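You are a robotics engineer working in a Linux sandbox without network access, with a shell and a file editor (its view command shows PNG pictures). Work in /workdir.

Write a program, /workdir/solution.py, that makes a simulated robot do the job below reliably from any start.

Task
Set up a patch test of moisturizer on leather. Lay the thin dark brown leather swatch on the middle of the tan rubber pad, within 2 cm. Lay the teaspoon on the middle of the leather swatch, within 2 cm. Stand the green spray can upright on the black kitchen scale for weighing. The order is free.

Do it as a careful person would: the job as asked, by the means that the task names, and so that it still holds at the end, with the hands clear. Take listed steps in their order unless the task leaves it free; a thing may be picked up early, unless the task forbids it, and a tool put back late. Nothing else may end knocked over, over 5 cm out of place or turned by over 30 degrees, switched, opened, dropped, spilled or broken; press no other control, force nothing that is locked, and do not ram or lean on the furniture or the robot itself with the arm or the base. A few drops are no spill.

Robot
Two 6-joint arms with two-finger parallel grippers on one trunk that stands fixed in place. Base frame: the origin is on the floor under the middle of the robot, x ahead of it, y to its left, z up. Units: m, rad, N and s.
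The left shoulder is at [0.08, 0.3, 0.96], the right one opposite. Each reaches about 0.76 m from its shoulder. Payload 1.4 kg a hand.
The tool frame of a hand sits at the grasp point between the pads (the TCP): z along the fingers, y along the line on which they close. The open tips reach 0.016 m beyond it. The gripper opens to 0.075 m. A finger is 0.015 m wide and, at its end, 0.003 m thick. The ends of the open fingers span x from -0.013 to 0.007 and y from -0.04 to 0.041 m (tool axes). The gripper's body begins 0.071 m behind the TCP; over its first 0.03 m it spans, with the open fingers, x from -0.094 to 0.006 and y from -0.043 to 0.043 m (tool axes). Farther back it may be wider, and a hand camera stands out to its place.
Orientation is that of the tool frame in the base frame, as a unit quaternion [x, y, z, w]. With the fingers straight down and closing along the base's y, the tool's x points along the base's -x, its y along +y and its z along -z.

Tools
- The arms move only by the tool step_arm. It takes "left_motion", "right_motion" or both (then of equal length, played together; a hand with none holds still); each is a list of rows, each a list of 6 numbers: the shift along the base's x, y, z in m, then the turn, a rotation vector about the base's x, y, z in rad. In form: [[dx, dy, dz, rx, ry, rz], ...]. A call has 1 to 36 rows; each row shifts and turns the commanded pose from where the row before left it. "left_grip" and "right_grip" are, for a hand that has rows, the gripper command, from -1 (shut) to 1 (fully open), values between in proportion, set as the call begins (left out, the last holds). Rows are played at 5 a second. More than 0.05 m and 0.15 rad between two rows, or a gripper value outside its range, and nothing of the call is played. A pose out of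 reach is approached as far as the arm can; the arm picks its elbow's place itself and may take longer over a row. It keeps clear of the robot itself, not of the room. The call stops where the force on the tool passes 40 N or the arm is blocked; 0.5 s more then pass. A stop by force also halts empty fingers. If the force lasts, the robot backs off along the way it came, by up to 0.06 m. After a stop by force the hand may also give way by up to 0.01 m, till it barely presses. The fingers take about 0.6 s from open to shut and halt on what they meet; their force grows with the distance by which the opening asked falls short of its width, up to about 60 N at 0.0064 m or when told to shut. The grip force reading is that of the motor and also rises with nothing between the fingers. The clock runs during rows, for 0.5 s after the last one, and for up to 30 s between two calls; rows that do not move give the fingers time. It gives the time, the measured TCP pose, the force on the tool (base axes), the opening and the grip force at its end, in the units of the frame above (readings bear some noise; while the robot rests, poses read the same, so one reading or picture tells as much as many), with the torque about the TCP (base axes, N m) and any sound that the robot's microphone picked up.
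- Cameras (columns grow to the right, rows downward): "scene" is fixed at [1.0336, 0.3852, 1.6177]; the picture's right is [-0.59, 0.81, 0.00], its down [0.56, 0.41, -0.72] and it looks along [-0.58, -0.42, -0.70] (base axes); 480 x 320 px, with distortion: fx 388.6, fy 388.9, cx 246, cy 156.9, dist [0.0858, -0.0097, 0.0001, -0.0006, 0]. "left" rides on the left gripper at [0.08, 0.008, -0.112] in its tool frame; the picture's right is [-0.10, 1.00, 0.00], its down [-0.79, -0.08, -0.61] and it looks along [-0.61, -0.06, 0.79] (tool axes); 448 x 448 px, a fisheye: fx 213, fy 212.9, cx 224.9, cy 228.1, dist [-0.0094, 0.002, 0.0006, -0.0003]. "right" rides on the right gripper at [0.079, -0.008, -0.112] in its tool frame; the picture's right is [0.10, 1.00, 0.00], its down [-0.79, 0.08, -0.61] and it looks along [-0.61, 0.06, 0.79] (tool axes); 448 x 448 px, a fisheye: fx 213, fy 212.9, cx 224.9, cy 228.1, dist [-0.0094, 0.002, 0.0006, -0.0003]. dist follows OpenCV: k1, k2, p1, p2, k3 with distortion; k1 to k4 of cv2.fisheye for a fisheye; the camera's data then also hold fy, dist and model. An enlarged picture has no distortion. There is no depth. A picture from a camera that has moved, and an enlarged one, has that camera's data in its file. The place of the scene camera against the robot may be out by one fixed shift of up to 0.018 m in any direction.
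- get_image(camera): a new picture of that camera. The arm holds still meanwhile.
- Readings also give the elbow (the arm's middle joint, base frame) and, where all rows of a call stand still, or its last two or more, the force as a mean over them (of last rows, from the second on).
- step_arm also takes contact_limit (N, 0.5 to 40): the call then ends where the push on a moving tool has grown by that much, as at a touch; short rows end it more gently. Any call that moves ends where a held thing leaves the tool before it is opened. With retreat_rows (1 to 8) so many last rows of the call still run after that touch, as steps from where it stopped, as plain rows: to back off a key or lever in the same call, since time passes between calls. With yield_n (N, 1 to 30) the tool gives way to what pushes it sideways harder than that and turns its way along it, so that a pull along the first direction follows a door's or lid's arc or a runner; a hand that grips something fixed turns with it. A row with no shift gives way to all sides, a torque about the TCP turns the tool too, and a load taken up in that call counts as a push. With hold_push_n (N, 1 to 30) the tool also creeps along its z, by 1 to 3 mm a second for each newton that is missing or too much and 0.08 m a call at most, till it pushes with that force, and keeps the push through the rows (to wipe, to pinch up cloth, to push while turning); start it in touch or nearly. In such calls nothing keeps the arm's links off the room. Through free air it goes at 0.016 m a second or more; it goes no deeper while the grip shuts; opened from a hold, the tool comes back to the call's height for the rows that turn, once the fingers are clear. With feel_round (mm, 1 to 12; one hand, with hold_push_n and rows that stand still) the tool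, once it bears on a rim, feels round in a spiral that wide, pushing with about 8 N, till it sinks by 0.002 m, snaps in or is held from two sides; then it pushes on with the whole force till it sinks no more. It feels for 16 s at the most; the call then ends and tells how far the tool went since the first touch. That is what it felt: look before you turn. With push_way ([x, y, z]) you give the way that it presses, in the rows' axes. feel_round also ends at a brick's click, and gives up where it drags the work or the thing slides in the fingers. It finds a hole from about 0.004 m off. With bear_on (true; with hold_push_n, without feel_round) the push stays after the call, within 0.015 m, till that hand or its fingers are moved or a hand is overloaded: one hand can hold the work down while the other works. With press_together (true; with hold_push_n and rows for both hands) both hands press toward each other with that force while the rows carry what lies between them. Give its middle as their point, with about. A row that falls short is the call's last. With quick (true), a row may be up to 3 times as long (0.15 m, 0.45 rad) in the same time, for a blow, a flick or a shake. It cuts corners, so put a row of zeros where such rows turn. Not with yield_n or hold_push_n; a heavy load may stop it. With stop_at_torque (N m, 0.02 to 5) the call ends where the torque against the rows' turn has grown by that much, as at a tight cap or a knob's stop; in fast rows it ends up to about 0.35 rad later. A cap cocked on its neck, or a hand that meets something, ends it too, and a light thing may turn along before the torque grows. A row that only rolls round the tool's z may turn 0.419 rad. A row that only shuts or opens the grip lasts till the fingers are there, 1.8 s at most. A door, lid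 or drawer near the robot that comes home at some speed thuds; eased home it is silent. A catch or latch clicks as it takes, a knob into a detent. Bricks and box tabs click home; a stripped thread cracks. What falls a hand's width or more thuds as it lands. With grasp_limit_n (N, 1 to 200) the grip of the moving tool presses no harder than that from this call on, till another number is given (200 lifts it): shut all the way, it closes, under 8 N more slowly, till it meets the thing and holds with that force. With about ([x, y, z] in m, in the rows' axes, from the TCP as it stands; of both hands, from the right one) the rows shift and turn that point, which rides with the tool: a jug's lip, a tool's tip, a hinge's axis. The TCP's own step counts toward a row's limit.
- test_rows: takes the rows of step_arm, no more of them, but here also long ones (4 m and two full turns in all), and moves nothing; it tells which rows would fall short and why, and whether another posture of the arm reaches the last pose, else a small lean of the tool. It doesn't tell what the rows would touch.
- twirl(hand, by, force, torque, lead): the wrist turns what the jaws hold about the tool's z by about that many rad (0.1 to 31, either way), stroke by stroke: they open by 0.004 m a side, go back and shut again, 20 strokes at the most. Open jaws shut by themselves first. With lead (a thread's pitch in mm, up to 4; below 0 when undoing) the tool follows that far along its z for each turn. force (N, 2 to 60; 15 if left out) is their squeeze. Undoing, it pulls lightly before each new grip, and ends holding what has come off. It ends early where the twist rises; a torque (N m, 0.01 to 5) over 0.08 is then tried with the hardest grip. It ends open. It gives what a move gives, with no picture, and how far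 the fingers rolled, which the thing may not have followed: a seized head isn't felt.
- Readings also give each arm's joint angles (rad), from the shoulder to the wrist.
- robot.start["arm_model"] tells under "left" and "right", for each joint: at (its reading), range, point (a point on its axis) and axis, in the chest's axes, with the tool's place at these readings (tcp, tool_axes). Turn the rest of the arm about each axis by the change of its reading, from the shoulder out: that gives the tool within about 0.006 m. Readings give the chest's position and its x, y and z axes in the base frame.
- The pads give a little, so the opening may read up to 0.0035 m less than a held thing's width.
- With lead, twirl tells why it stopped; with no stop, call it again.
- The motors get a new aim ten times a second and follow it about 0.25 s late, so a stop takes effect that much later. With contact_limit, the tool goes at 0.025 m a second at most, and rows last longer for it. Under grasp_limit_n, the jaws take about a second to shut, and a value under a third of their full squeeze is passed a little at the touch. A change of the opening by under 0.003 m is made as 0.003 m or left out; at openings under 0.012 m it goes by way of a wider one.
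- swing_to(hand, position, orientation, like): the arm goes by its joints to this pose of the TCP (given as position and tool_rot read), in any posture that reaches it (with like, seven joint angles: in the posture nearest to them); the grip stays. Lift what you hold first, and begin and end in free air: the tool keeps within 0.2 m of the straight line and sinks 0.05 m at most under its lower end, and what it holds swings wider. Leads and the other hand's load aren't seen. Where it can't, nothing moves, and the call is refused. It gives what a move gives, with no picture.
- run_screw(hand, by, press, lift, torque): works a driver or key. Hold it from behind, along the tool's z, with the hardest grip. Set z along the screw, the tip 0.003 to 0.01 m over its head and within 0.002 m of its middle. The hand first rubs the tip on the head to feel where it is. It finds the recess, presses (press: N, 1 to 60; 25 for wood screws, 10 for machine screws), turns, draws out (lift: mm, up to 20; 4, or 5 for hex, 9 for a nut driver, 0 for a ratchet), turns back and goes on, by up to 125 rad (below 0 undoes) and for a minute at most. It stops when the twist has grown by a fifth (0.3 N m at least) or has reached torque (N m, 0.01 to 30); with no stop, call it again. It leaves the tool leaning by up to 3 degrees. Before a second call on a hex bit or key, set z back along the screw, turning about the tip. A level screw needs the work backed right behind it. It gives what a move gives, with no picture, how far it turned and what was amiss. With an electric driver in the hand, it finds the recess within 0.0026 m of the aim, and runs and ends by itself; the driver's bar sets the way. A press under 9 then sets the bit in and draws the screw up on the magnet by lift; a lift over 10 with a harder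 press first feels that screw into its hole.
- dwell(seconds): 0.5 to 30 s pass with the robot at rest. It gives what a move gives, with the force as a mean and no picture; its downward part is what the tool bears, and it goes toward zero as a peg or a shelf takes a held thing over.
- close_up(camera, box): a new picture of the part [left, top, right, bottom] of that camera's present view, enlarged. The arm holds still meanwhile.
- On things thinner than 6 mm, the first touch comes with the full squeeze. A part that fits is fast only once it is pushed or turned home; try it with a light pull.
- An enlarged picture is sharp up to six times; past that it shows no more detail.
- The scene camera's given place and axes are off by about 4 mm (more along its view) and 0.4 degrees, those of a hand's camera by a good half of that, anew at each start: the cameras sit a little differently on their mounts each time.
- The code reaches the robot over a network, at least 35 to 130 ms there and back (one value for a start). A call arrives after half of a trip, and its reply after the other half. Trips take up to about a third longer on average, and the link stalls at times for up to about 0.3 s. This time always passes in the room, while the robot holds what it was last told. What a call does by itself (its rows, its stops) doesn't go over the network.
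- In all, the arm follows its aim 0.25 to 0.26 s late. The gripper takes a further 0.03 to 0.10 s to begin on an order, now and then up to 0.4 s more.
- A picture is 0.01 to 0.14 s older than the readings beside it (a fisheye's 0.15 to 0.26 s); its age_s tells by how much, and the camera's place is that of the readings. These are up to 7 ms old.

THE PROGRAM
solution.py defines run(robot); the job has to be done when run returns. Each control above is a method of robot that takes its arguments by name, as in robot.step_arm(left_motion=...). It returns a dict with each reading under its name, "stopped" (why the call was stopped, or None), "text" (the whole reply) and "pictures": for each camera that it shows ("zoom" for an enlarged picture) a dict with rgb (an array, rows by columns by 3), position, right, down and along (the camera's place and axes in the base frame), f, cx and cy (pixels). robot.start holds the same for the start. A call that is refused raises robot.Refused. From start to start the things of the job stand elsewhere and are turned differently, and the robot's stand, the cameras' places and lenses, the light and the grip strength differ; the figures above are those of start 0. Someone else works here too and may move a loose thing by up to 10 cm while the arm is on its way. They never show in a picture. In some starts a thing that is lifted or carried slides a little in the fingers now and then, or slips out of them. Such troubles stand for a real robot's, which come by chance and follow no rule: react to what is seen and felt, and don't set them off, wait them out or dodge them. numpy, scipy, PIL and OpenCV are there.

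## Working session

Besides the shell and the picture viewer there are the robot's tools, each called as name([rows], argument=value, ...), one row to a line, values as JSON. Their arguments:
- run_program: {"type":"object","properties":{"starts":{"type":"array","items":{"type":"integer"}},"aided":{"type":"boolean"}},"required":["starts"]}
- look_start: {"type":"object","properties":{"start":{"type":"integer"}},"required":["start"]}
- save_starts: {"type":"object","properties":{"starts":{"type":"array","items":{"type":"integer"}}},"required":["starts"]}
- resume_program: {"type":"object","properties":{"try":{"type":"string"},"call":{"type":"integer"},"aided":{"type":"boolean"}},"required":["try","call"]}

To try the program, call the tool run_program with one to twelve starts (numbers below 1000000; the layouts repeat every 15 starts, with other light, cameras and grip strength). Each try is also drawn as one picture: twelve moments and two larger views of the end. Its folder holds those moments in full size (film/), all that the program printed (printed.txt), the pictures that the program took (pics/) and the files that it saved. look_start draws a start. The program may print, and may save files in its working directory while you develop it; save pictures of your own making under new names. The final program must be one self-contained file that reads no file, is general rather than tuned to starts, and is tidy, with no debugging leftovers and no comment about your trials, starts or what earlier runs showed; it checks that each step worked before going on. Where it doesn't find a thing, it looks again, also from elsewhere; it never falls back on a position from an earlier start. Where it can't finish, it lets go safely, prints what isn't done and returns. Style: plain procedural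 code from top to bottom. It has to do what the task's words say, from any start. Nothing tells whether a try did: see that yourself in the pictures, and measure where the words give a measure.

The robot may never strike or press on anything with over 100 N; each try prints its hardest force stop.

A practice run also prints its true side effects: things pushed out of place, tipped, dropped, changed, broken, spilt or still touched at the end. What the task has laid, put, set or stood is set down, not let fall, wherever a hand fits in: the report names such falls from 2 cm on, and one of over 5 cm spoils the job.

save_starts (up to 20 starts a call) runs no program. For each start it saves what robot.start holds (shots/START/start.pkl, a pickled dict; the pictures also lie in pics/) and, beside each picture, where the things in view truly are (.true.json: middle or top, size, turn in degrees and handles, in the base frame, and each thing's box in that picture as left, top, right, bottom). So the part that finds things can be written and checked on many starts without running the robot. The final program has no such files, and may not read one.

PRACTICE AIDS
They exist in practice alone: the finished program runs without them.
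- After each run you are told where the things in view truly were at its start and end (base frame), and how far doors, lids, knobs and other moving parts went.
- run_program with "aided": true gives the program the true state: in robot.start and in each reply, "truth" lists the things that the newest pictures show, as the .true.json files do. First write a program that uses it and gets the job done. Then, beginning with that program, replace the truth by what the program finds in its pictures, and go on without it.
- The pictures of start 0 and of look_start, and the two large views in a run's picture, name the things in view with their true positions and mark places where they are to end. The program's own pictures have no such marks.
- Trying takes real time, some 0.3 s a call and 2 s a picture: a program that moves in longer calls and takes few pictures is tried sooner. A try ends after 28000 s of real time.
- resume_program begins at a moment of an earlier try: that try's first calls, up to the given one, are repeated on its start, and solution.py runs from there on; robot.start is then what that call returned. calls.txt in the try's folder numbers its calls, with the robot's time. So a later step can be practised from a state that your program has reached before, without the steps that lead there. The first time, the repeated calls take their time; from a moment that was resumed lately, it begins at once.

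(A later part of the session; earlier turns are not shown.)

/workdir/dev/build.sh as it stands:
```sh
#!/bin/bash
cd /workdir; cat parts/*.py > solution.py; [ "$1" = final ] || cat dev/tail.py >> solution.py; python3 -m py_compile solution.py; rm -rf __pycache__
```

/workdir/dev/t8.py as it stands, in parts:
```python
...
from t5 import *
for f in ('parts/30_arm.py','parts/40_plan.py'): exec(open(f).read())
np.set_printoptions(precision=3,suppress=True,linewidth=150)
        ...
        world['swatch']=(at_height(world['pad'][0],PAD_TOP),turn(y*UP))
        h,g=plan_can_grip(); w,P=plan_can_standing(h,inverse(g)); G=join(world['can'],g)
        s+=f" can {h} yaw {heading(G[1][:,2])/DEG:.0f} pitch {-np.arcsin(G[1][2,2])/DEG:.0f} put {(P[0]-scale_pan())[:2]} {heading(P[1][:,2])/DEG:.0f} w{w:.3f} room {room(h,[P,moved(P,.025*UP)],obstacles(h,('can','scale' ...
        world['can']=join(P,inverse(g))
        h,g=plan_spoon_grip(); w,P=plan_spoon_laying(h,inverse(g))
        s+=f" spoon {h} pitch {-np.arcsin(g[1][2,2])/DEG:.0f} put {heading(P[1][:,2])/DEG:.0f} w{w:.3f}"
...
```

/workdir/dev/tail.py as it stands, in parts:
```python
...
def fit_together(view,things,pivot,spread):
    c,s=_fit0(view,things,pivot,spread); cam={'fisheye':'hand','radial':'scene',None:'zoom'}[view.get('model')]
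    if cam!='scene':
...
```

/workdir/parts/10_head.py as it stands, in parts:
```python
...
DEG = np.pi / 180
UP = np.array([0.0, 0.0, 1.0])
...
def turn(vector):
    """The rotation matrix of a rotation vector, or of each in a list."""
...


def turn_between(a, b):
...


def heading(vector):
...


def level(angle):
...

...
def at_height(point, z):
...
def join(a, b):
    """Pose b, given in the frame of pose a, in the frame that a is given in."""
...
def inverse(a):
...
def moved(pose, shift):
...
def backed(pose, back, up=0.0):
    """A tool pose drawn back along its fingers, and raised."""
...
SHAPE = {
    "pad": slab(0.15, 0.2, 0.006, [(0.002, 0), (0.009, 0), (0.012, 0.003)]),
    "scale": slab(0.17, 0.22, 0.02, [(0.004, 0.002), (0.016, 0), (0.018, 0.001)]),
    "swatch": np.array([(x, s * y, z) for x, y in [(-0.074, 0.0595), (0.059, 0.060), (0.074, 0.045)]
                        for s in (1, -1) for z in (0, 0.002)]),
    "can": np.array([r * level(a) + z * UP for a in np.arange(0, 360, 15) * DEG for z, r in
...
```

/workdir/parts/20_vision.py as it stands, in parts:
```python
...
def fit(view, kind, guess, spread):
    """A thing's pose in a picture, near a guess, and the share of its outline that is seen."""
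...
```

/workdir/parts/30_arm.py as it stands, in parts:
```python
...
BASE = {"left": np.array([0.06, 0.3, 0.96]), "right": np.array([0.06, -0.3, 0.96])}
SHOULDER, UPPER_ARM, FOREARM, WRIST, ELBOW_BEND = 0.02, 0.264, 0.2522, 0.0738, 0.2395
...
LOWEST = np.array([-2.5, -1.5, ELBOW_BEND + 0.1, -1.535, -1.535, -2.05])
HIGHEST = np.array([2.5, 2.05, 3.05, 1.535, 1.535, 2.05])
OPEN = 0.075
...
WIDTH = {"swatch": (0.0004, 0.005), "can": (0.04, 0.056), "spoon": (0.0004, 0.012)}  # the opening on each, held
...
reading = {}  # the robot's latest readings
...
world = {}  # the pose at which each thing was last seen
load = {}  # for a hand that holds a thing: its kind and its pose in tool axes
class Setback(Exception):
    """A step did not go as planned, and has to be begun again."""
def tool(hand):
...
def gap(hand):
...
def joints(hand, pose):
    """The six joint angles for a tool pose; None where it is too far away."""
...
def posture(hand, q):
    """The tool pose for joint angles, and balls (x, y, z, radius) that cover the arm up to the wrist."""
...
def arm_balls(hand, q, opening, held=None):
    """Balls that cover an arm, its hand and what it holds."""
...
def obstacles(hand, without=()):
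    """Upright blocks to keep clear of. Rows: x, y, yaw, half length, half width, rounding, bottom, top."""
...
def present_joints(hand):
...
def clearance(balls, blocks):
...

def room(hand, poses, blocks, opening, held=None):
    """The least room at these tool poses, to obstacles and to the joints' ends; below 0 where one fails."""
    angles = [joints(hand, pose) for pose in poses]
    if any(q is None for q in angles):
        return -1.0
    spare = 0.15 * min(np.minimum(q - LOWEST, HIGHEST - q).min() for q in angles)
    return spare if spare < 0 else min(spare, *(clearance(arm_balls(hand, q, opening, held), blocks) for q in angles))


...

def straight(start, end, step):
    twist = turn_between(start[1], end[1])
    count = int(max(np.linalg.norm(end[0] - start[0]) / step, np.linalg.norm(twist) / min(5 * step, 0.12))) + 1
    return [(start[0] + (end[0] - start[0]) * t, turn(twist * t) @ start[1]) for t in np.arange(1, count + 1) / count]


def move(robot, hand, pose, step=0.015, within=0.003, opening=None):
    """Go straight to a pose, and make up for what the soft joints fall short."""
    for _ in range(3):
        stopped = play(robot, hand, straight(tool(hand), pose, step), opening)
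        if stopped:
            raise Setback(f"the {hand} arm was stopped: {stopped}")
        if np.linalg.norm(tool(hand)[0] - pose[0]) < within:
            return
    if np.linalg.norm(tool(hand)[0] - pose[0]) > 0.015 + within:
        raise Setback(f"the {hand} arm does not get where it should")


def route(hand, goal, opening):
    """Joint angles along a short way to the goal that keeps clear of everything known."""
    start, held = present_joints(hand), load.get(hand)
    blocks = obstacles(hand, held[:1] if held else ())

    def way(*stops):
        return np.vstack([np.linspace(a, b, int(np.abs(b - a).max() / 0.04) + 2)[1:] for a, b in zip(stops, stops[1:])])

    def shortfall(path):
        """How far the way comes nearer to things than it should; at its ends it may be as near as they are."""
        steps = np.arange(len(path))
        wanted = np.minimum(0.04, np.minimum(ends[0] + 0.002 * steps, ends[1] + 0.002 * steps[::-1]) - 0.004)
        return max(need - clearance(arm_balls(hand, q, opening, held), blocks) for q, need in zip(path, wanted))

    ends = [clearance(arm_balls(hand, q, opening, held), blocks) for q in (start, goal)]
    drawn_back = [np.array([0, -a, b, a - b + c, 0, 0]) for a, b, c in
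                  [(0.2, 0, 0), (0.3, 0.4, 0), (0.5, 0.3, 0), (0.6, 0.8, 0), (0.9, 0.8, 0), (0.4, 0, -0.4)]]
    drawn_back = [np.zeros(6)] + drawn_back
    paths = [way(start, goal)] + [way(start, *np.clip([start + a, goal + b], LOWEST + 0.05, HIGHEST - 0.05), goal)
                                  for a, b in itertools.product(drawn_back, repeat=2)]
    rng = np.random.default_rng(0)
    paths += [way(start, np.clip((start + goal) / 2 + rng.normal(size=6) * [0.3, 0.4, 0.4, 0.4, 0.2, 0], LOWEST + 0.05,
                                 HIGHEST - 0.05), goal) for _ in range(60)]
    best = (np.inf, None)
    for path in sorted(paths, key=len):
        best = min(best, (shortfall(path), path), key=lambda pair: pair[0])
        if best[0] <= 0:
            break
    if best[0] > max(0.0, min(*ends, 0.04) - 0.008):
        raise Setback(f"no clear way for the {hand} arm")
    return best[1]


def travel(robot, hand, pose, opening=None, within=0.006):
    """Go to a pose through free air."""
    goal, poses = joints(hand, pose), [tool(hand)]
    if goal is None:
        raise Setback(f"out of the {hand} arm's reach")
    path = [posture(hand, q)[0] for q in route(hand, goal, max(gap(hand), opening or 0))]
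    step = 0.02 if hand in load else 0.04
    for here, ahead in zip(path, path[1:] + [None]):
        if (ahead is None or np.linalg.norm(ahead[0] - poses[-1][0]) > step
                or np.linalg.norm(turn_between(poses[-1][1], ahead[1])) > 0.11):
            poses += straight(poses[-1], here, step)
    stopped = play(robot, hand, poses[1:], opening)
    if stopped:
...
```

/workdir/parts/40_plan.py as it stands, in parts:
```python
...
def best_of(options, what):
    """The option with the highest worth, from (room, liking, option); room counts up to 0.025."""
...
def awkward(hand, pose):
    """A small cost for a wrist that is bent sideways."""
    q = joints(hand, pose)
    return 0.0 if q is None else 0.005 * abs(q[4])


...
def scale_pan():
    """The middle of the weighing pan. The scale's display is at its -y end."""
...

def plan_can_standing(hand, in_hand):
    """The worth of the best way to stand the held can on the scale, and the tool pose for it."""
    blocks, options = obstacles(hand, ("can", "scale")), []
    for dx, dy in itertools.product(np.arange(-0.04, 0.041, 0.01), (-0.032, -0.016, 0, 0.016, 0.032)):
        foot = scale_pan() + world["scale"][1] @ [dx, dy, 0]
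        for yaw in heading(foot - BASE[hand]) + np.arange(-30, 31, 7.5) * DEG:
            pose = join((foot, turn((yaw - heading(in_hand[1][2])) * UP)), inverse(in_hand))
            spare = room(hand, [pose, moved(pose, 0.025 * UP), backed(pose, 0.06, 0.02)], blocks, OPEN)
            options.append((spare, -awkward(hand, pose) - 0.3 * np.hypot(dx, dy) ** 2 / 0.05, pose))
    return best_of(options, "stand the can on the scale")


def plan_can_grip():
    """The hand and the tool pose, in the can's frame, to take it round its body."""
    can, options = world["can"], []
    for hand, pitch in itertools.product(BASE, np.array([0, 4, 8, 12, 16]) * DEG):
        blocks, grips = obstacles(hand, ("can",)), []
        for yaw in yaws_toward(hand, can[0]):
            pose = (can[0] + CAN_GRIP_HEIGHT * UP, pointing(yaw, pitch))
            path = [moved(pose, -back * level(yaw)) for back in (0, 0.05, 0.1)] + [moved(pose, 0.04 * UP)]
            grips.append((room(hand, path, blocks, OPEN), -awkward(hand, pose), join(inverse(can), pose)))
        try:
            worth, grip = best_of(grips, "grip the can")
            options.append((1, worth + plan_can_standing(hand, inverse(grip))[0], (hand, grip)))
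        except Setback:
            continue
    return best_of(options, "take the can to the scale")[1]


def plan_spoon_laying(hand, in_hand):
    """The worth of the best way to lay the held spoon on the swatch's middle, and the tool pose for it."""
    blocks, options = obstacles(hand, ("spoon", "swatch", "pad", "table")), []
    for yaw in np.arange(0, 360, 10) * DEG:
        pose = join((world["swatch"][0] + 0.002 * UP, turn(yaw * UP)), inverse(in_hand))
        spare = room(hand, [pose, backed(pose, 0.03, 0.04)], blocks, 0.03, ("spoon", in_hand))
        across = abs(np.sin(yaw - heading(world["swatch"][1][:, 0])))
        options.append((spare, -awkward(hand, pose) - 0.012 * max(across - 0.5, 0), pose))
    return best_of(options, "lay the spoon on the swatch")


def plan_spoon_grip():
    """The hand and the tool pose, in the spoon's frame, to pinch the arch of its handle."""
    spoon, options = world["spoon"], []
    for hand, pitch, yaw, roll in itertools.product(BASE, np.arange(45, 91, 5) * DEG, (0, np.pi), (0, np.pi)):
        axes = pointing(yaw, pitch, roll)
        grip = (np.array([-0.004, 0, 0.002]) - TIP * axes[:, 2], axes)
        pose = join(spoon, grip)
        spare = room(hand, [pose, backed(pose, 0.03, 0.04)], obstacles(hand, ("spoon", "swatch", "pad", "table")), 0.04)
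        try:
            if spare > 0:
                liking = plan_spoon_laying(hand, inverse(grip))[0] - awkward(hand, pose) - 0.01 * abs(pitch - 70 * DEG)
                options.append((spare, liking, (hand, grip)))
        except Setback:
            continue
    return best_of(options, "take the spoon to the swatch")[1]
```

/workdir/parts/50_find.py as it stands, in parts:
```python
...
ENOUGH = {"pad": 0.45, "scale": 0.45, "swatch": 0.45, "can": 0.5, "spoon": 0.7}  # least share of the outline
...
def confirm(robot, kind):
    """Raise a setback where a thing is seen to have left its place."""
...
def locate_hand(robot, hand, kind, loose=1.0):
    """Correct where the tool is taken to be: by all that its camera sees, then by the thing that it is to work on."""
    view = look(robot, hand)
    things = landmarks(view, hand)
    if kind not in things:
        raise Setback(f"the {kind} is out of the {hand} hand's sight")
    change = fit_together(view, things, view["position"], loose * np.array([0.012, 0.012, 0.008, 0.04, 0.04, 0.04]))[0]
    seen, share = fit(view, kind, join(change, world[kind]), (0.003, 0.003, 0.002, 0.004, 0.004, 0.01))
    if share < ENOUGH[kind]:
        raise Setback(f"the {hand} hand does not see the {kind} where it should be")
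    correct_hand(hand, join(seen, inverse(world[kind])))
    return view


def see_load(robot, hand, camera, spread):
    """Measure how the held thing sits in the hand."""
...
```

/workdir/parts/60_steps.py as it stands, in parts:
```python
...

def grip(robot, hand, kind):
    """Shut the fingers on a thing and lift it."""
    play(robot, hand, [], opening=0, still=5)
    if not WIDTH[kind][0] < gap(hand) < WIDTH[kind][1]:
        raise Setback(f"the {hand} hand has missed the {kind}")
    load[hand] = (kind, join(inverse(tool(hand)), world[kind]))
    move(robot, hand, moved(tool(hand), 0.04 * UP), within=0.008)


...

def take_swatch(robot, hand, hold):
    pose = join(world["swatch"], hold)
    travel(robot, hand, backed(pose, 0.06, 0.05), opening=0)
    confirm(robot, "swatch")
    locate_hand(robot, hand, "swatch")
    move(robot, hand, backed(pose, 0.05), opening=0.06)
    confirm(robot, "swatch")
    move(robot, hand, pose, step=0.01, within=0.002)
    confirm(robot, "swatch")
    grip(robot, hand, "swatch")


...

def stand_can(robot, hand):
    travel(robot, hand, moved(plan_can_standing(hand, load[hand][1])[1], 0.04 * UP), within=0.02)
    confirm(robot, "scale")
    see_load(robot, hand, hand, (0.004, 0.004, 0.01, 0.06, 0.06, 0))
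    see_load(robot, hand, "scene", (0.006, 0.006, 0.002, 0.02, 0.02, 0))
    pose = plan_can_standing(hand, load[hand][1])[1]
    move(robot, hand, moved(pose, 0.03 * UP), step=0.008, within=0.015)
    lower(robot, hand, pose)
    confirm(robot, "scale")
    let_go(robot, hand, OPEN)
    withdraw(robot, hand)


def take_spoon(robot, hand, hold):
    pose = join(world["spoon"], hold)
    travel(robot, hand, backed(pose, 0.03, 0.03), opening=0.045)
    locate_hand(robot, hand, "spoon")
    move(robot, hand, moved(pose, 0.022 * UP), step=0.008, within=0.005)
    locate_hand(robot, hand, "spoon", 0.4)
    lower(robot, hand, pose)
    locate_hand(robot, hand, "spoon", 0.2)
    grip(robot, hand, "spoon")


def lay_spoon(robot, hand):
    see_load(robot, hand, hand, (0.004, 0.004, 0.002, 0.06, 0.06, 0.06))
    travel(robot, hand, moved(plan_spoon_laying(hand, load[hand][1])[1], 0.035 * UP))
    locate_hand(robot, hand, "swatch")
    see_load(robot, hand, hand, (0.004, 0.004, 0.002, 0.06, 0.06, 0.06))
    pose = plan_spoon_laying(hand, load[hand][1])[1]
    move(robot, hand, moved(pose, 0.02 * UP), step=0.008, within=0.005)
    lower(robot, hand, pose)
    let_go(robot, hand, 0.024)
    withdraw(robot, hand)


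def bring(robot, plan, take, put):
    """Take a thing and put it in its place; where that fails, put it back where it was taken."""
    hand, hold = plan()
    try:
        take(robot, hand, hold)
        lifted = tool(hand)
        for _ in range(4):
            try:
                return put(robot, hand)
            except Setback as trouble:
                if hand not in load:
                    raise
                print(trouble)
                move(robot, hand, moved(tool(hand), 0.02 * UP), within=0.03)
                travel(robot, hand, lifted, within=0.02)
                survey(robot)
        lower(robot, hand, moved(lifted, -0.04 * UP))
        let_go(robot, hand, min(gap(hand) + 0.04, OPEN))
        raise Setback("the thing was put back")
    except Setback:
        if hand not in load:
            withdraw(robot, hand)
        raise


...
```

View /workdir/dev/m.png

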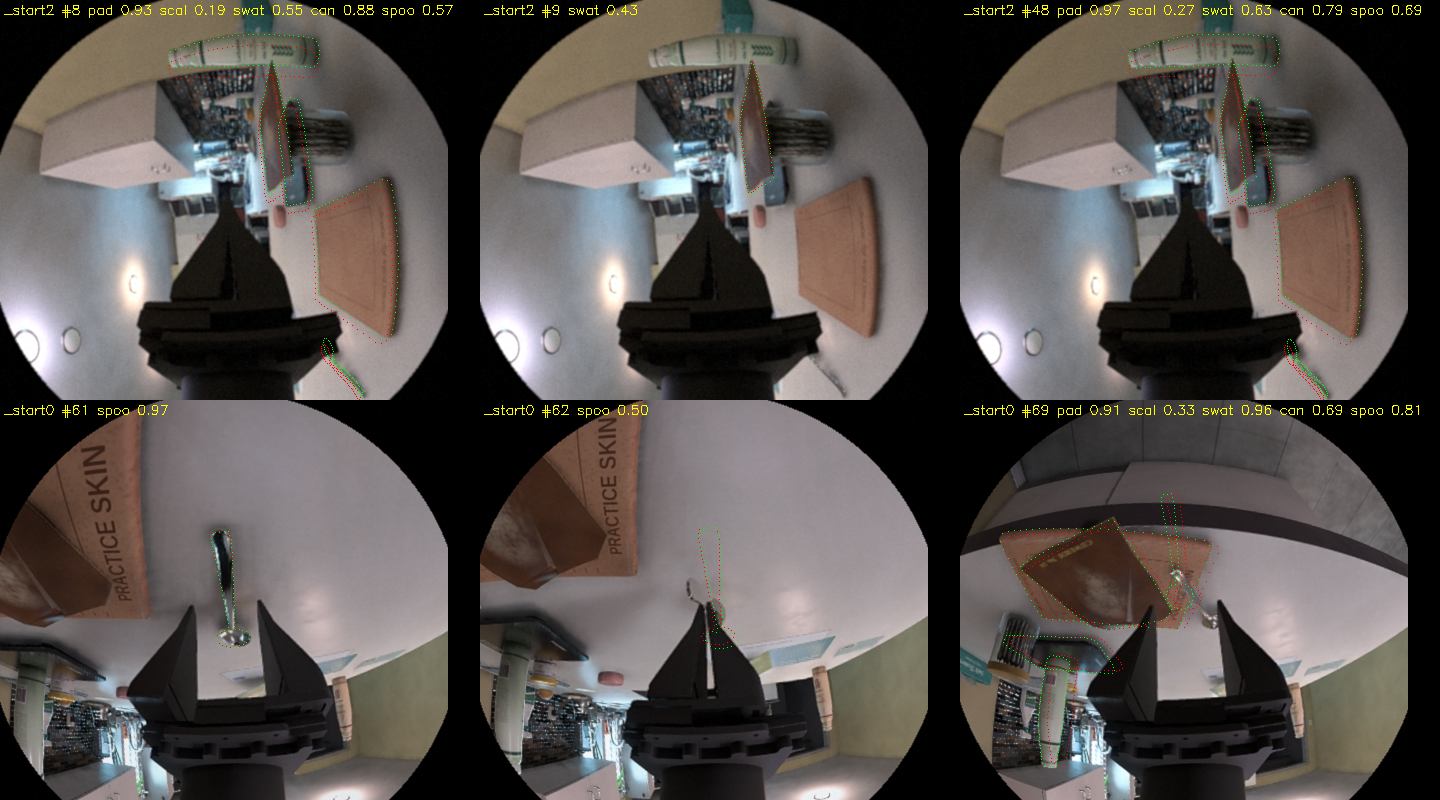

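```bash
cd /workdir; python3 - <<'E'
s=open('parts/30_arm.py').read()
a=s.index('def room('); b=s.index('def straight(')
s=s[:a]+'''def slack(q):
    """How much farther the arm could stretch."""
    return (UPPER_ARM + FOREARM) * (1 - np.cos((q[2] - ELBOW_BEND) / 2))


def room(hand, poses, blocks, opening, held=None):
    """The least room at these tool poses, to obstacles and to the arm's limits; below 0 where one fails."""
    angles = [joints(hand, pose) for pose in poses]
    if any(q is None for q in angles):
        return -1.0
    spare = min(min(0.15 * np.minimum(q - LOWEST, HIGHEST - q).min(), 4 * slack(q)) for q in angles)
    return spare if spare < 0 else min(spare, *(clearance(arm_balls(hand, q, opening, held), blocks) for q in angles))


def play(robot, hand, poses, opening=None, still=1, **options):
    """Lead the tool through poses, as far as it can reach them."""
    poses = [tool(hand)] + list(poses)
    rows = [[*map(float, b[0] - a[0]), *map(float, turn_between(a[1], b[1]))] for a, b in zip(poses, poses[1:])]
    rows += [[0.0] * 6] * still
    if opening is not None:
        options[hand + "_grip"] = float(2 * opening / OPEN - 1)
    for first in range(0, len(rows), 36):
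        reading.update(robot.step_arm(**{hand + "_motion": rows[first:first + 36]}, **options))
        if hand in load and gap(hand) < WIDTH[load[hand][0]][0]:
            kind, in_hand = load.pop(hand)
            world[kind] = join(tool(hand), in_hand)
            raise Setback(f"the {kind} has slipped out of the {hand} hand")
        if reading["stopped"]:
            raise Setback(f"the {hand} arm was stopped: {reading['stopped']}")
        if "out of reach" in reading["text"]:
            return


'''+s[b:]
s=s.replace('''        stopped = play(robot, hand, straight(tool(hand), pose, step), opening)
        if stopped:
            raise Setback(f"the {hand} arm was stopped: {stopped}")
''','''        play(robot, hand, straight(tool(hand), pose, step), opening)
''')
a=s.index('def route(')
s=s[:a]+'''def way(*stops):
    """Joint angles from each stop to the next."""
    return np.vstack([np.linspace(a, b, int(np.abs(b - a).max() / 0.04) + 2)[1:] for a, b in zip(stops, stops[1:])])


def route(hand, goal, opening):
    """Joint angles along a short, low way to the goal that keeps clear of everything known."""
    start, held = present_joints(hand), load.get(hand)
    blocks = obstacles(hand, held[:1] if held else ())
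    ends = [clearance(arm_balls(hand, q, opening, held), blocks) for q in (start, goal)]

    def shortfall(path):
        """How far the way comes nearer to things than it should; at its ends it may be as near as they are."""
        steps = np.arange(len(path))
        wanted = np.minimum(0.035, np.minimum(ends[0] + 0.002 * steps, ends[1] + 0.002 * steps[::-1]) - 0.004)
        return max(need - clearance(arm_balls(hand, q, opening, held), blocks) for q, need in zip(path, wanted))

    def cost(path):
        return len(path) + (200 * max(posture(hand, q)[0][0][2] for q in path[::3]) if held else 0)

    def allowed(q):
        return np.clip(q, LOWEST + [0.05, 0.05, 0.4, 0.05, 0.05, 0.05], HIGHEST - 0.05)

    drawn_back = [np.array([0, -a, b, a - b + c, 0, 0]) for a, b, c in [
        (0, 0, 0), (0.08, 0.05, 0), (0.2, 0, 0), (0.2, 0.25, 0), (0.3, 0.4, 0), (0.5, 0.3, 0), (0.6, 0.8, 0),
        (0.9, 0.8, 0), (0.4, 0, -0.4)]]
    rng = np.random.default_rng(0)
    detours = [way(start, allowed(start + a), allowed(goal + b), goal) for a, b in itertools.product(drawn_back, repeat=2)]
    detours += [way(start, allowed((start + goal) / 2 + rng.normal(size=6) * [0.3, 0.4, 0.4, 0.4, 0.2, 0]), goal)
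                for _ in range(60)]
    best = (shortfall(way(start, goal)), way(start, goal))
    for path in sorted(detours, key=cost) if best[0] > 0 else []:
        best = min(best, (shortfall(path), path), key=lambda pair: pair[0])
        if best[0] <= 0:
            break
    if best[0] > max(0.0, min(*ends, 0.035) - 0.008):
        raise Setback(f"no clear way for the {hand} arm")
    return best[1]


def travel(robot, hand, pose, opening=None, within=0.006):
    """Go to a pose through free air."""
    goal, step = joints(hand, pose), 0.02 if hand in load else 0.04
    if goal is None:
        raise Setback(f"out of the {hand} arm's reach")
    for _ in range(3):
        poses = [tool(hand)]
        path = [posture(hand, q)[0] for q in route(hand, goal, max(gap(hand), opening or 0))]
        for here, ahead in zip(path, path[1:] + [None]):
            if (ahead is None or np.linalg.norm(ahead[0] - poses[-1][0]) > step
                    or np.linalg.norm(turn_between(poses[-1][1], ahead[1])) > 0.11):
                poses += straight(poses[-1], here, step)
        play(robot, hand, poses[1:], opening)
        short = np.linalg.norm(tool(hand)[0] - pose[0])
        if short < within:
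            return
        if short < 0.04:
            return move(robot, hand, pose, within=within)
    raise Setback(f"the {hand} arm does not get where it should")
'''
open('parts/30_arm.py','w').write(s)

s=open('parts/40_plan.py').read()
s=s.replace('''    """A small cost for a wrist that is bent sideways."""
    q = joints(hand, pose)
    return 0.0 if q is None else 0.005 * abs(q[4])''','''    """A small cost for a wrist that is bent sideways and for an arm that is nearly straight."""
    q = joints(hand, pose)
    return 0.0 if q is None else 0.005 * abs(q[4]) + 0.3 * max(0.04 - slack(q), 0)''')
a=s.index('def plan_can_standing'); b=s.index('def plan_can_grip')
s=s[:a]+'''def over_scale(hand, pose):
    """Where a can is held before it is stood at this tool pose: higher, and nearer to the shoulder."""
    return moved(pose, 0.04 * UP - 0.02 * level(heading(pose[0] - BASE[hand])))


def plan_can_standing(hand, in_hand, start):
    """The worth of the best way to stand the held can on the scale from a tool pose, and the can's pose there."""
    blocks, options, start = obstacles(hand, ("can", "scale")), [], joints(hand, start)
    for dx, dy in itertools.product(np.arange(-0.04, 0.041, 0.01), (-0.032, -0.016, 0, 0.016, 0.032)):
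        foot = scale_pan() + world["scale"][1] @ [dx, dy, 0]
        for yaw in heading(foot - BASE[hand]) + np.arange(-30, 31, 7.5) * DEG:
            stood = (foot, turn((yaw - heading(in_hand[1][2])) * UP))
            pose = join(stood, inverse(in_hand))
            spare = room(hand, [pose, over_scale(hand, pose), backed(pose, 0.06, 0.02)], blocks, OPEN)
            options.append((spare, -awkward(hand, pose) - 9 * np.hypot(dx, dy) ** 2, stood))
    options = sorted((o for o in options if o[0] > 0), key=lambda o: -min(o[0], 0.025) - o[1])[:25]
    for k, (spare, liking, stood) in enumerate(options):
        path = way(start, joints(hand, over_scale(hand, join(stood, inverse(in_hand))))) if start is not None else []
        blocked = any(clearance(arm_balls(hand, q, 0.05, ("can", in_hand)), blocks) < 0 for q in path[::2])
        options[k] = (spare, liking - 0.012 * blocked, stood)
    return best_of(options, "stand the can on the scale")


'''+s[b:]
s=s.replace('''            options.append((1, worth + plan_can_standing(hand, inverse(grip))[0], (hand, grip)))''','''            lifted = moved(join(can, grip), 0.04 * UP)
            options.append((1, worth + plan_can_standing(hand, inverse(grip), lifted)[0], (hand, grip)))''')
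a=s.index('def plan_spoon_laying'); b=s.index('def plan_spoon_grip')
s=s[:a]+'''def spoon_laying(in_hand, axes):
    """The tool pose, with these axes, at which the held spoon lies on the middle of the swatch."""
    return world["swatch"][0] + 0.002 * UP - axes @ in_hand[0], axes


def plan_spoon_laying(hand, in_hand, axes):
    """The worth of the best way to turn the tool's axes about the vertical to lay the spoon, and the axes then."""
    blocks, options = obstacles(hand, ("spoon", "swatch", "pad", "table")), []
    for yaw in np.arange(0, 360, 10) * DEG:
        pose = spoon_laying(in_hand, turn(yaw * UP) @ axes)
        spare = room(hand, [pose, moved(pose, 0.035 * UP), backed(pose, 0.03, 0.04)], blocks, 0.03, ("spoon", in_hand))
        across = abs(np.sin(heading(pose[1] @ in_hand[1][:, 0]) - heading(world["swatch"][1][:, 0])))
        options.append((spare, -awkward(hand, pose) - 0.012 * max(across - 0.5, 0), pose[1]))
    return best_of(options, "lay the spoon on the swatch")


'''+s[b:]
s=s.replace('''        spare = room(hand, [pose, backed(pose, 0.03, 0.04)], obstacles(hand, ("spoon", "swatch", "pad", "table")), 0.04)
        try:
            if spare > 0:
                liking = plan_spoon_laying(hand, inverse(grip))[0] - awkward(hand, pose) - 0.01 * abs(pitch - 70 * DEG)
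                options.append((spare, liking, (hand, grip)))''','''        spare = room(hand, [pose, moved(pose, 0.04 * UP), backed(pose, 0.03, 0.04)],
                     obstacles(hand, ("spoon", "swatch", "pad", "table")), 0.04)
        try:
            if spare > 0:
                liking = plan_spoon_laying(hand, inverse(grip), pose[1])[0] - awkward(hand, pose)
                options.append((spare, liking - 0.01 * abs(pitch - 70 * DEG), (hand, grip)))''')
open('parts/40_plan.py','w').write(s)

s=open('parts/50_find.py').read()
s=s.replace('''    change = fit_together(view, things, view["position"], loose * np.array([0.012, 0.012, 0.008, 0.04, 0.04, 0.04]))[0]
    seen, share = fit(view, kind, join(change, world[kind]), (0.003, 0.003, 0.002, 0.004, 0.004, 0.01))
    if share < ENOUGH[kind]:''','''    spread = loose * np.array([0.012, 0.012, 0.008, 0.04, 0.04, 0.04])
    change, shares = fit_together(view, things, view["position"], spread)
    seen, share = fit(view, kind, join(change, world[kind]), (0.003, 0.003, 0.002, 0.004, 0.004, 0.01))
    if max(share, shares[kind]) < (0.3 if kind == "swatch" else ENOUGH[kind]):''')
open('parts/50_find.py','w').write(s)

s=open('parts/60_steps.py').read()
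a=s.index('def grip('); b=s.index('def take_swatch')
s=s[:a]+'''def grip(robot, hand, kind, force=200):
    """Shut the fingers on a thing and lift it."""
    play(robot, hand, [], opening=0, still=7, grasp_limit_n=force)
    if not WIDTH[kind][0] < gap(hand) < WIDTH[kind][1]:
        raise Setback(f"the {hand} hand has missed the {kind}")
    load[hand] = (kind, join(inverse(tool(hand)), world[kind]))
    move(robot, hand, moved(tool(hand), 0.04 * UP), within=0.008)


def lower(robot, hand, pose):
    """Go down to a pose in small steps, until the tool or its load is felt to rest."""
    start, heights = tool(hand)[0] - pose[0], []
    for _ in range(30):
        now = tool(hand)
        height = now[0][2] - pose[0][2]
        heights.append(height)
        stalled = sum(before - height < 0.003 for before in heights[:-1])
        if stalled >= (3 if height < 0.008 else 8):
            return
        if height < -0.02:
            break
        step = 0.008 if height > 0.025 else 0.004
        aim = pose[0] + start * np.clip((height - step - 0.008) / max(start[2] - 0.008, 0.001), 0, 1)
        play(robot, hand, [moved(now, at_height(aim - now[0], 0) * (0.7 if height > 0.004 else 0) - step * UP)])
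    raise Setback(f"the {hand} hand feels nothing to rest on")


def let_go(robot, hand, opening):
    kind, in_hand = load.pop(hand)
    world[kind] = join(tool(hand), in_hand)
    play(robot, hand, [], opening=opening, still=3)


def withdraw(robot, hand):
    """Take an empty hand away from what it worked on."""
    if gap(hand) < 0.02:
        play(robot, hand, [], opening=0.024, still=3)
    for back in (0.065, 0.045, 0.025):
        pose = backed(tool(hand), back, 0.02)
        if room(hand, [pose], obstacles(hand, SHAPE), gap(hand)) > 0.005:
            return move(robot, hand, pose, step=0.012, within=0.02)


'''+s[b:]
a=s.index('def stand_can('); b=s.index('def bring')
s=s[:a]+'''def stand_can(robot, hand):
    stood = plan_can_standing(hand, load[hand][1], tool(hand))[1]
    travel(robot, hand, over_scale(hand, join(stood, inverse(load[hand][1]))), within=0.02)
    confirm(robot, "scale")
    see_load(robot, hand, hand, (0.004, 0.004, 0.01, 0.06, 0.06, 0))
    see_load(robot, hand, "scene", (0.006, 0.006, 0.002, 0.02, 0.02, 0))
    pose = join(stood, inverse(load[hand][1]))
    if room(hand, [pose], obstacles(hand, ("can", "scale")), OPEN) < 0:
        raise Setback("the can has shifted in the fingers")
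    play(robot, hand, straight(tool(hand), (tool(hand)[0], pose[1]), 0.008))
    lower(robot, hand, pose)
    confirm(robot, "scale")
    let_go(robot, hand, OPEN)
    withdraw(robot, hand)


def take_spoon(robot, hand, hold):
    pose = join(world["spoon"], hold)
    travel(robot, hand, backed(pose, 0.03, 0.03), opening=0.045)
    locate_hand(robot, hand, "spoon")
    move(robot, hand, moved(pose, 0.022 * UP), step=0.008, within=0.005, opening=0.028)
    locate_hand(robot, hand, "spoon", 0.4)
    lower(robot, hand, pose)
    play(robot, hand, [moved(tool(hand), 0.008 * UP)])
    for _ in range(4):
        locate_hand(robot, hand, "spoon", 0.2)
        aside = pose[1][:, 1] * (pose[1][:, 1] @ (pose[0] - tool(hand)[0]))
        if np.linalg.norm(aside) < 0.001:
            break
        play(robot, hand, [moved(tool(hand), aside)])
    grip(robot, hand, "spoon", 25)


def lay_spoon(robot, hand):
    see_load(robot, hand, hand, (0.004, 0.004, 0.002, 0.06, 0.06, 0.06))
    axes = plan_spoon_laying(hand, load[hand][1], tool(hand)[1])[1]
    travel(robot, hand, moved(spoon_laying(load[hand][1], axes), 0.035 * UP))
    locate_hand(robot, hand, "swatch")
    see_load(robot, hand, hand, (0.004, 0.004, 0.002, 0.06, 0.06, 0.06))
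    lower(robot, hand, spoon_laying(load[hand][1], axes))
    let_go(robot, hand, 0.024)
    withdraw(robot, hand)


'''+s[b:]
open('parts/60_steps.py','w').write(s)
s=open('dev/t8.py').read()
s=s.replace("w,P=plan_can_standing(h,inverse(g)); G=join(world['can'],g)","G=join(world['can'],g); w,P=plan_can_standing(h,inverse(g),moved(G,.04*UP)); P=join(P,g)")
s=s.replace("w,P=plan_spoon_laying(h,inverse(g))","w,P=plan_spoon_laying(h,inverse(g),join(world['spoon'],g)[1]); P=spoon_laying(inverse(g),P)")
s=s.replace("room {room(h,[P,moved(P,.025*UP)],obstacles(h,('can','scale')),OPEN):.3f}","clr {clearance(arm_balls(h,joints(h,P),OPEN),obstacles(h,('can','scale'))):.3f} slack {slack(joints(h,P)):.3f}")
open('dev/t8.py','w').write(s)
E
python3 dev/t8.py | cut -d'|' -f2-; dev/build.sh
```

```text
 can right yaw 6 pitch 4 put [-0.02  -0.016] 51 w0.007 clr 0.027 slack 0.012| spoon left pitch 55 put -10 w0.024 1.3s
 can right yaw -6 pitch 4 put [-0.01  -0.032] 33 w0.000 clr 0.031 slack 0.009| spoon left pitch 50 put -10 w0.024 1.1s
 can right yaw 2 pitch 16 put [0. 0.] 15 w0.025 clr 0.047 slack 0.068| spoon left pitch 65 put -10 w0.024 2.3s
 can right yaw 3 pitch 4 put [-0.01  -0.032] 42 w0.004 clr 0.030 slack 0.013| spoon left pitch 65 put -20 w0.025 1.3s
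 can right yaw -2 pitch 16 put [0. 0.] 25 w0.024 clr 0.051 slack 0.058| spoon left pitch 70 put -30 w0.025 2.5s
 can right yaw -5 pitch 16 put [0. 0.] 35 w0.023 clr 0.031 slack 0.076| spoon left pitch 70 put -30 w0.025 2.0s
 can right yaw 1 pitch 4 put [0. 0.] 18 w0.025 clr 0.043 slack 0.058| spoon left pitch 70 put -30 w0.025 2.4s
 can right yaw -13 pitch 4 put [-0.04  0.  ] 1 w-0.012 clr 0.043 slack 0.010| spoon left pitch 45 put -30 w0.024 0.6s
 can right yaw -9 pitch -0 put [-0.04  -0.016] 24 w-0.002 clr 0.035 slack 0.012| spoon left pitch 50 put -10 w0.023 0.6s
 can right yaw -0 pitch 4 put [-0.01  0.  ] 40 w0.014 clr 0.043 slack 0.013| spoon left pitch 70 put 0 w0.025 1.5s
 can right yaw 4 pitch 4 put [-0.02  -0.032] 42 w0.001 clr 0.031 slack 0.011| spoon left pitch 65 put -20 w0.025 1.0s
 can right yaw 2 pitch 4 put [-0.02  -0.032] 33 w-0.003 clr 0.033 slack 0.006| spoon left pitch 60 put -20 w0.025 1.0s
 can right yaw -3 pitch 4 put [-0.02  -0.032] 42 w0.002 clr 0.030 slack 0.013| spoon left pitch 60 put 10 w0.024 0.9s
 can right yaw 17 pitch 16 put [0. 0.] 21 w0.025 clr 0.048 slack 0.048| spoon left pitch 70 put -20 w0.025 2.9s
 can right yaw -23 pitch 16 put [0. 0.] 21 w0.023 clr 0.057 slack 0.077| spoon left pitch 65 put -20 w0.023 2.1s
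```

run_program(starts=[1,4,5,6,7,8,9,10], aided=true)

```text
start 1: the program ran to its end; ended at 153 s after 140 calls; force stops 0; side effects: none; picture: runs/010_start1/film.png
truly, at the start (base frame, m): dry leather swatch middle [0.61, -0.17, 1.01], turned -90.0 degrees; silicone swatch pad middle [0.549, 0.004, 0.92], turned -38.0 degrees; teaspoon middle [0.533, 0.32, 0.921], turned 0.0 degrees; aloe moisturizer spray middle [0.683, -0.366, 1.009], turned 10.0 degrees; kitchen scale pan top [0.782, -0.132, 0.932], turned 0.0 degrees; cotton bud pot middle [0.61, -0.17, 0.961], turned -90.0 degrees; aloe spray collar middle [0.683, -0.366, 1.111], turned to 0.0 degrees (shut 0.0, open 35.0); aloe spray button middle [0.683, -0.366, 1.126], slid to -0.0 (shut 0.0, open 0.004); kitchen scale middle [0.782, -0.15, 0.923], turned 0.0 degrees; kitchen scale tare button middle [0.837, -0.236, 0.933], slid to -0.0 (shut 0.0, open 0.002)
truly, at the end (base frame, m): dry leather swatch middle [0.548, 0.004, 0.927], turned -66.0 degrees; silicone swatch pad middle [0.549, 0.004, 0.92], turned -38.0 degrees; teaspoon middle [0.549, 0.001, 0.935], turned -15.0 degrees; aloe moisturizer spray middle [0.76, -0.171, 1.027], turned 48.0 degrees; kitchen scale pan top [0.782, -0.132, 0.932], turned 0.0 degrees; cotton bud pot middle [0.61, -0.17, 0.962], turned -90.0 degrees
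truly, parts that move: aloe spray collar turns from 0 (shut) to 35 (open) degrees: 0 at the start, 0 to 0 on the way, 0 at the end; aloe spray button slides from 0 (shut) to 4 (open) mm: -0 at the start, -0 to -0 on the way, -0 at the end; kitchen scale tare button slides from 0 (shut) to 2 (open) mm: -0 at the start, -0 to -0 on the way, -0 at the end
the left hand does not see the spoon where it should be

start 4: the program ran to its end; ended at 129 s after 102 calls; force stops 0; side effects: spray can aloe tipped; spray can aloe on the floor; spray can aloe was dropped, not set down; aloe moisturizer spray was let fall 96 cm into its place; picture: runs/010_start4/film.png
truly, at the start (base frame, m): dry leather swatch middle [0.46, -0.12, 1.01], turned -90.0 degrees; silicone swatch pad middle [0.429, 0.117, 0.92], turned -73.0 degrees; teaspoon middle [0.523, 0.321, 0.921], turned 0.0 degrees; aloe moisturizer spray middle [0.449, -0.313, 1.009], turned -124.0 degrees; kitchen scale pan top [0.68, -0.105, 0.932], turned 0.0 degrees; aloe spray collar middle [0.449, -0.313, 1.111], turned to 0.0 degrees (shut 0.0, open 35.0); aloe spray button middle [0.449, -0.313, 1.126], slid to -0.0 (shut 0.0, open 0.004); envelope middle [0.695, 0.335, 0.914], its own corners [[0.605, 0.43, 0.914], [0.687, 0.204, 0.917], [0.785, 0.24, 0.917], [0.703, 0.466, 0.914]], 100% lying open; cotton bud pot middle [0.46, -0.12, 0.961], turned -90.0 degrees
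truly, at the end (base frame, m): dry leather swatch middle [0.428, 0.114, 0.927], turned -90.0 degrees; silicone swatch pad middle [0.429, 0.117, 0.92], turned -73.0 degrees; teaspoon middle [0.523, 0.321, 0.921], turned 0.0 degrees; aloe moisturizer spray middle [0.243, -0.356, 0.026], turned -81.0 degrees; kitchen scale pan top [0.68, -0.105, 0.932], turned 0.0 degrees; cotton bud pot middle [0.46, -0.12, 0.962], turned -90.0 degrees; kitchen scale middle [0.68, -0.123, 0.923], turned 0.0 degrees; kitchen scale tare button middle [0.735, -0.209, 0.933], slid to -0.0 (shut 0.0, open 0.002); envelope middle [0.695, 0.335, 0.914], its own corners [[0.605, 0.43, 0.914], [0.687, 0.204, 0.917], [0.785, 0.24, 0.917], [0.703, 0.466, 0.914]], 100% lying open
truly, parts that move: aloe spray collar turns from 0 (shut) to 35 (open) degrees: 0 at the start, 0 to 0 on the way, 0 at the end; aloe spray button slides from 0 (shut) to 4 (open) mm: -0 at the start, -0 to -0 on the way, -0 at the end; kitchen scale tare button slides from 0 (shut) to 2 (open) mm: -0 at the start, -0 to -0 on the way, -0 at the end
the right arm was stopped: stopped in row 3 (right hand): the held thing left the tool; the commanded pose is now the measured one
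the can is out of the right hand's sight
the can is out of the right hand's sight
the can is out of the right hand's sight
the can is out of the right hand's sight
the can is out of the right hand's sight
the can is out of the right hand's sight
Not done: can, spoon

start 5: the program ran to its end; ended at 136 s after 128 calls; force stops 0; side effects: none; picture: runs/010_start5/film.png
truly, at the start (base frame, m): dry leather swatch middle [0.46, -0.12, 1.01], turned -90.0 degrees; silicone swatch pad middle [0.384, 0.105, 0.92], turned -99.0 degrees; teaspoon middle [0.438, 0.38, 0.921], turned 0.0 degrees; aloe moisturizer spray middle [0.522, -0.343, 1.009], turned -174.0 degrees; kitchen scale pan top [0.646, -0.082, 0.932], turned 0.0 degrees; aloe spray collar middle [0.522, -0.343, 1.111], turned to 0.0 degrees (shut 0.0, open 35.0); aloe spray button middle [0.522, -0.343, 1.126], slid to -0.0 (shut 0.0, open 0.004); envelope middle [0.695, 0.335, 0.914], its own corners [[0.605, 0.43, 0.914], [0.687, 0.204, 0.917], [0.785, 0.24, 0.917], [0.703, 0.466, 0.914]], 100% lying open; cotton bud pot middle [0.46, -0.12, 0.961], turned -90.0 degrees
truly, at the end (base frame, m): dry leather swatch middle [0.385, 0.106, 0.927], turned -95.0 degrees; silicone swatch pad middle [0.384, 0.105, 0.92], turned -99.0 degrees; teaspoon middle [0.389, 0.111, 0.935], turned -28.0 degrees; aloe moisturizer spray middle [0.651, -0.084, 1.027], turned -135.0 degrees; kitchen scale pan top [0.646, -0.082, 0.932], turned 0.0 degrees; cotton bud pot middle [0.46, -0.12, 0.962], turned -90.0 degrees; envelope middle [0.695, 0.335, 0.914], its own corners [[0.605, 0.43, 0.914], [0.687, 0.204, 0.917], [0.785, 0.24, 0.917], [0.703, 0.466, 0.914]], 100% lying open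; aloe spray collar middle [0.651, -0.084, 1.129], turned to 0.0 degrees (shut 0.0, open 35.0); aloe spray button middle [0.651, -0.084, 1.144], slid to -0.0 (shut 0.0, open 0.004)
truly, parts that move: aloe spray collar turns from 0 (shut) to 35 (open) degrees: 0 at the start, 0 to 0 on the way, 0 at the end; aloe spray button slides from 0 (shut) to 4 (open) mm: -0 at the start, -0 to -0 on the way, -0 at the end; kitchen scale tare button slides from 0 (shut) to 2 (open) mm: -0 at the start, -0 to -0 on the way, -0 at the end

start 6: the program ran to its end; ended at 156 s after 136 calls; force stops 0; side effects: none; picture: runs/010_start6/film.png
truly, at the start (base frame, m): dry leather swatch middle [0.46, -0.12, 1.01], turned -90.0 degrees; silicone swatch pad middle [0.438, 0.092, 0.92], turned 22.0 degrees; teaspoon middle [0.449, 0.321, 0.921], turned 0.0 degrees; aloe moisturizer spray middle [0.462, -0.291, 1.009], turned 63.0 degrees; kitchen scale pan top [0.714, -0.082, 0.932], turned 0.0 degrees; aloe spray collar middle [0.462, -0.291, 1.111], turned to 0.0 degrees (shut 0.0, open 35.0); aloe spray button middle [0.462, -0.291, 1.126], slid to -0.0 (shut 0.0, open 0.004); cotton bud pot middle [0.46, -0.12, 0.961], turned -90.0 degrees
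truly, at the end (base frame, m): dry leather swatch middle [0.438, 0.089, 0.927], turned -82.0 degrees; silicone swatch pad middle [0.438, 0.092, 0.92], turned 22.0 degrees; teaspoon middle [0.44, 0.093, 0.935], turned -20.0 degrees; aloe moisturizer spray middle [0.716, -0.089, 1.027], turned 81.0 degrees; kitchen scale pan top [0.714, -0.082, 0.932], turned 0.0 degrees; cotton bud pot middle [0.46, -0.12, 0.962], turned -90.0 degrees; envelope middle [0.695, 0.335, 0.914], its own corners [[0.605, 0.43, 0.914], [0.687, 0.204, 0.917], [0.785, 0.24, 0.917], [0.703, 0.466, 0.914]], 100% lying open
truly, parts that move: aloe spray collar turns from 0 (shut) to 35 (open) degrees: 0 at the start, 0 to 0 on the way, 0 at the end; aloe spray button slides from 0 (shut) to 4 (open) mm: -0 at the start, -0 to -0 on the way, -0 at the end; kitchen scale tare button slides from 0 (shut) to 2 (open) mm: -0 at the start, -0 to -0 on the way, -0 at the end
the left hand does not see the spoon where it should be

start 7: the program ran to its end; ended at 163 s after 140 calls; force stops 0; side effects: none; picture: runs/010_start7/film.png
truly, at the start (base frame, m): dry leather swatch middle [0.61, -0.27, 1.01], turned -90.0 degrees; silicone swatch pad middle [0.549, -0.07, 0.92], turned 80.0 degrees; teaspoon middle [0.561, 0.15, 0.921], turned 0.0 degrees; aloe moisturizer spray middle [0.612, -0.43, 1.009], turned 142.0 degrees; kitchen scale pan top [0.83, -0.186, 0.932], turned 0.0 degrees; cotton bud pot middle [0.61, -0.27, 0.961], turned -90.0 degrees; aloe spray collar middle [0.612, -0.43, 1.111], turned to 0.0 degrees (shut 0.0, open 35.0); aloe spray button middle [0.612, -0.43, 1.126], slid to -0.0 (shut 0.0, open 0.004); kitchen scale middle [0.83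, -0.204, 0.923], turned 0.0 degrees
truly, at the end (base frame, m): dry leather swatch middle [0.55, -0.072, 0.927], turned -89.0 degrees; silicone swatch pad middle [0.549, -0.07, 0.92], turned 80.0 degrees; teaspoon middle [0.548, -0.068, 0.935], turned -35.0 degrees; aloe moisturizer spray middle [0.787, -0.168, 1.027], turned 166.0 degrees; kitchen scale pan top [0.83, -0.186, 0.932], turned 0.0 degrees; cotton bud pot middle [0.61, -0.27, 0.962], turned -90.0 degrees
truly, parts that move: aloe spray collar turns from 0 (shut) to 35 (open) degrees: 0 at the start, 0 to 0 on the way, 0 at the end; aloe spray button slides from 0 (shut) to 4 (open) mm: -0 at the start, -0 to -0 on the way, -0 at the end; kitchen scale tare button slides from 0 (shut) to 2 (open) mm: -0 at the start, -0 to -0 on the way, -0 at the end
the left hand does not see the spoon where it should be

start 8: the program ran to its end; ended at 62 s after 83 calls; force stops 0; side effects: none; picture: runs/010_start8/film.png
truly, at the start (base frame, m): dry leather swatch middle [0.61, -0.17, 1.01], turned -90.0 degrees; silicone swatch pad middle [0.558, 0.035, 0.92], turned 111.0 degrees; teaspoon middle [0.609, 0.298, 0.921], turned 0.0 degrees; aloe moisturizer spray middle [0.57, -0.382, 1.009], turned 98.0 degrees; kitchen scale pan top [0.83, -0.163, 0.932], turned 0.0 degrees; cotton bud pot middle [0.61, -0.17, 0.961], turned -90.0 degrees; aloe spray collar middle [0.57, -0.382, 1.111], turned to 0.0 degrees (shut 0.0, open 35.0); aloe spray button middle [0.57, -0.382, 1.126], slid to -0.0 (shut 0.0, open 0.004); envelope middle [0.845, 0.285, 0.914], its own corners [[0.755, 0.38, 0.914], [0.837, 0.154, 0.917], [0.935, 0.19, 0.917], [0.853, 0.416, 0.914]], 100%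 lying open
truly, at the end (base frame, m): dry leather swatch middle [0.558, 0.038, 0.927], turned -67.0 degrees; silicone swatch pad middle [0.558, 0.035, 0.92], turned 111.0 degrees; teaspoon middle [0.609, 0.298, 0.921], turned 0.0 degrees; aloe moisturizer spray middle [0.57, -0.382, 1.009], turned 98.0 degrees; kitchen scale pan top [0.83, -0.163, 0.932], turned 0.0 degrees; aloe spray collar middle [0.57, -0.382, 1.111], turned to 0.0 degrees (shut 0.0, open 35.0); aloe spray button middle [0.57, -0.382, 1.126], slid to -0.0 (shut 0.0, open 0.004); cotton bud pot middle [0.61, -0.17, 0.962], turned -90.0 degrees
truly, parts that move: aloe spray collar turns from 0 (shut) to 35 (open) degrees: 0 at the start, 0 to 0 on the way, 0 at the end; aloe spray button slides from 0 (shut) to 4 (open) mm: -0 at the start, -0 to -0 on the way, -0 at the end; kitchen scale tare button slides from 0 (shut) to 2 (open) mm: -0 at the start, -0 to -0 on the way, -0 at the end
no way to take the can to the scale
no way to take the can to the scale
no way to take the can to the scale
no way to take the can to the scale
no way to take the can to the scale
no way to take the can to the scale
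no way to take the can to the scale
Not done: can, spoon

start 9: the program ran to its end; ended at 45 s after 32 calls; force stops 0; side effects: none; picture: runs/010_start9/film.png
truly, at the start (base frame, m): dry leather swatch middle [0.51, -0.07, 1.01], turned -90.0 degrees; silicone swatch pad middle [0.512, 0.235, 0.92], turned -67.0 degrees; teaspoon middle [0.44, 0.449, 0.921], turned 0.0 degrees; aloe moisturizer spray middle [0.569, -0.302, 1.009], turned -76.0 degrees; kitchen scale pan top [0.73, 0.011, 0.932], turned 0.0 degrees; aloe spray collar middle [0.569, -0.302, 1.111], turned to 0.0 degrees (shut 0.0, open 35.0); aloe spray button middle [0.569, -0.302, 1.126], slid to -0.0 (shut 0.0, open 0.004); cotton bud pot middle [0.51, -0.07, 0.961], turned -90.0 degrees
truly, at the end (base frame, m): dry leather swatch middle [0.532, 0.223, 0.927], turned -68.0 degrees; silicone swatch pad middle [0.512, 0.235, 0.92], turned -67.0 degrees; teaspoon middle [0.44, 0.449, 0.921], turned 0.0 degrees; aloe moisturizer spray middle [0.569, -0.302, 1.009], turned -76.0 degrees; kitchen scale pan top [0.73, 0.011, 0.932], turned 0.0 degrees; aloe spray collar middle [0.569, -0.302, 1.111], turned to 0.0 degrees (shut 0.0, open 35.0); aloe spray button middle [0.569, -0.302, 1.126], slid to -0.0 (shut 0.0, open 0.004); cotton bud pot middle [0.51, -0.07, 0.962], turned -90.0 degrees
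truly, parts that move: aloe spray collar turns from 0 (shut) to 35 (open) degrees: 0 at the start, 0 to 0 on the way, 0 at the end; aloe spray button slides from 0 (shut) to 4 (open) mm: -0 at the start, -0 to -0 on the way, -0 at the end; kitchen scale tare button slides from 0 (shut) to 2 (open) mm: -0 at the start, -0 to -0 on the way, -0 at the end
the swatch has slipped out of the left hand
Not done: swatch, can, spoon

start 10: the program ran to its end; ended at 154 s after 130 calls; force stops 0; side effects: none; picture: runs/010_start10/film.png
truly, at the start (base frame, m): dry leather swatch middle [0.61, -0.07, 1.01], turned -90.0 degrees; silicone swatch pad middle [0.528, 0.122, 0.92], turned 93.0 degrees; teaspoon middle [0.522, 0.234, 0.921], turned 0.0 degrees; aloe moisturizer spray middle [0.688, -0.257, 1.009], turned 15.0 degrees; kitchen scale pan top [0.764, -0.032, 0.932], turned 0.0 degrees; cotton bud pot middle [0.61, -0.07, 0.961], turned -90.0 degrees; aloe spray collar middle [0.688, -0.257, 1.111], turned to 0.0 degrees (shut 0.0, open 35.0); aloe spray button middle [0.688, -0.257, 1.126], slid to -0.0 (shut 0.0, open 0.004); kitchen scale middle [0.764, -0.05, 0.923], turned 0.0 degrees
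truly, at the end (base frame, m): dry leather swatch middle [0.532, 0.128, 0.927], turned -87.0 degrees; silicone swatch pad middle [0.528, 0.122, 0.92], turned 93.0 degrees; teaspoon middle [0.533, 0.128, 0.935], turned -18.0 degrees; aloe moisturizer spray middle [0.76, -0.074, 1.027], turned 43.0 degrees; kitchen scale pan top [0.764, -0.032, 0.932], turned 0.0 degrees; cotton bud pot middle [0.61, -0.07, 0.962], turned -90.0 degrees
truly, parts that move: aloe spray collar turns from 0 (shut) to 35 (open) degrees: 0 at the start, 0 to 0 on the way, 0 at the end; aloe spray button slides from 0 (shut) to 4 (open) mm: -0 at the start, -0 to -0 on the way, -0 at the end; kitchen scale tare button slides from 0 (shut) to 2 (open) mm: -0 at the start, -0 to -0 on the way, -0 at the end
```

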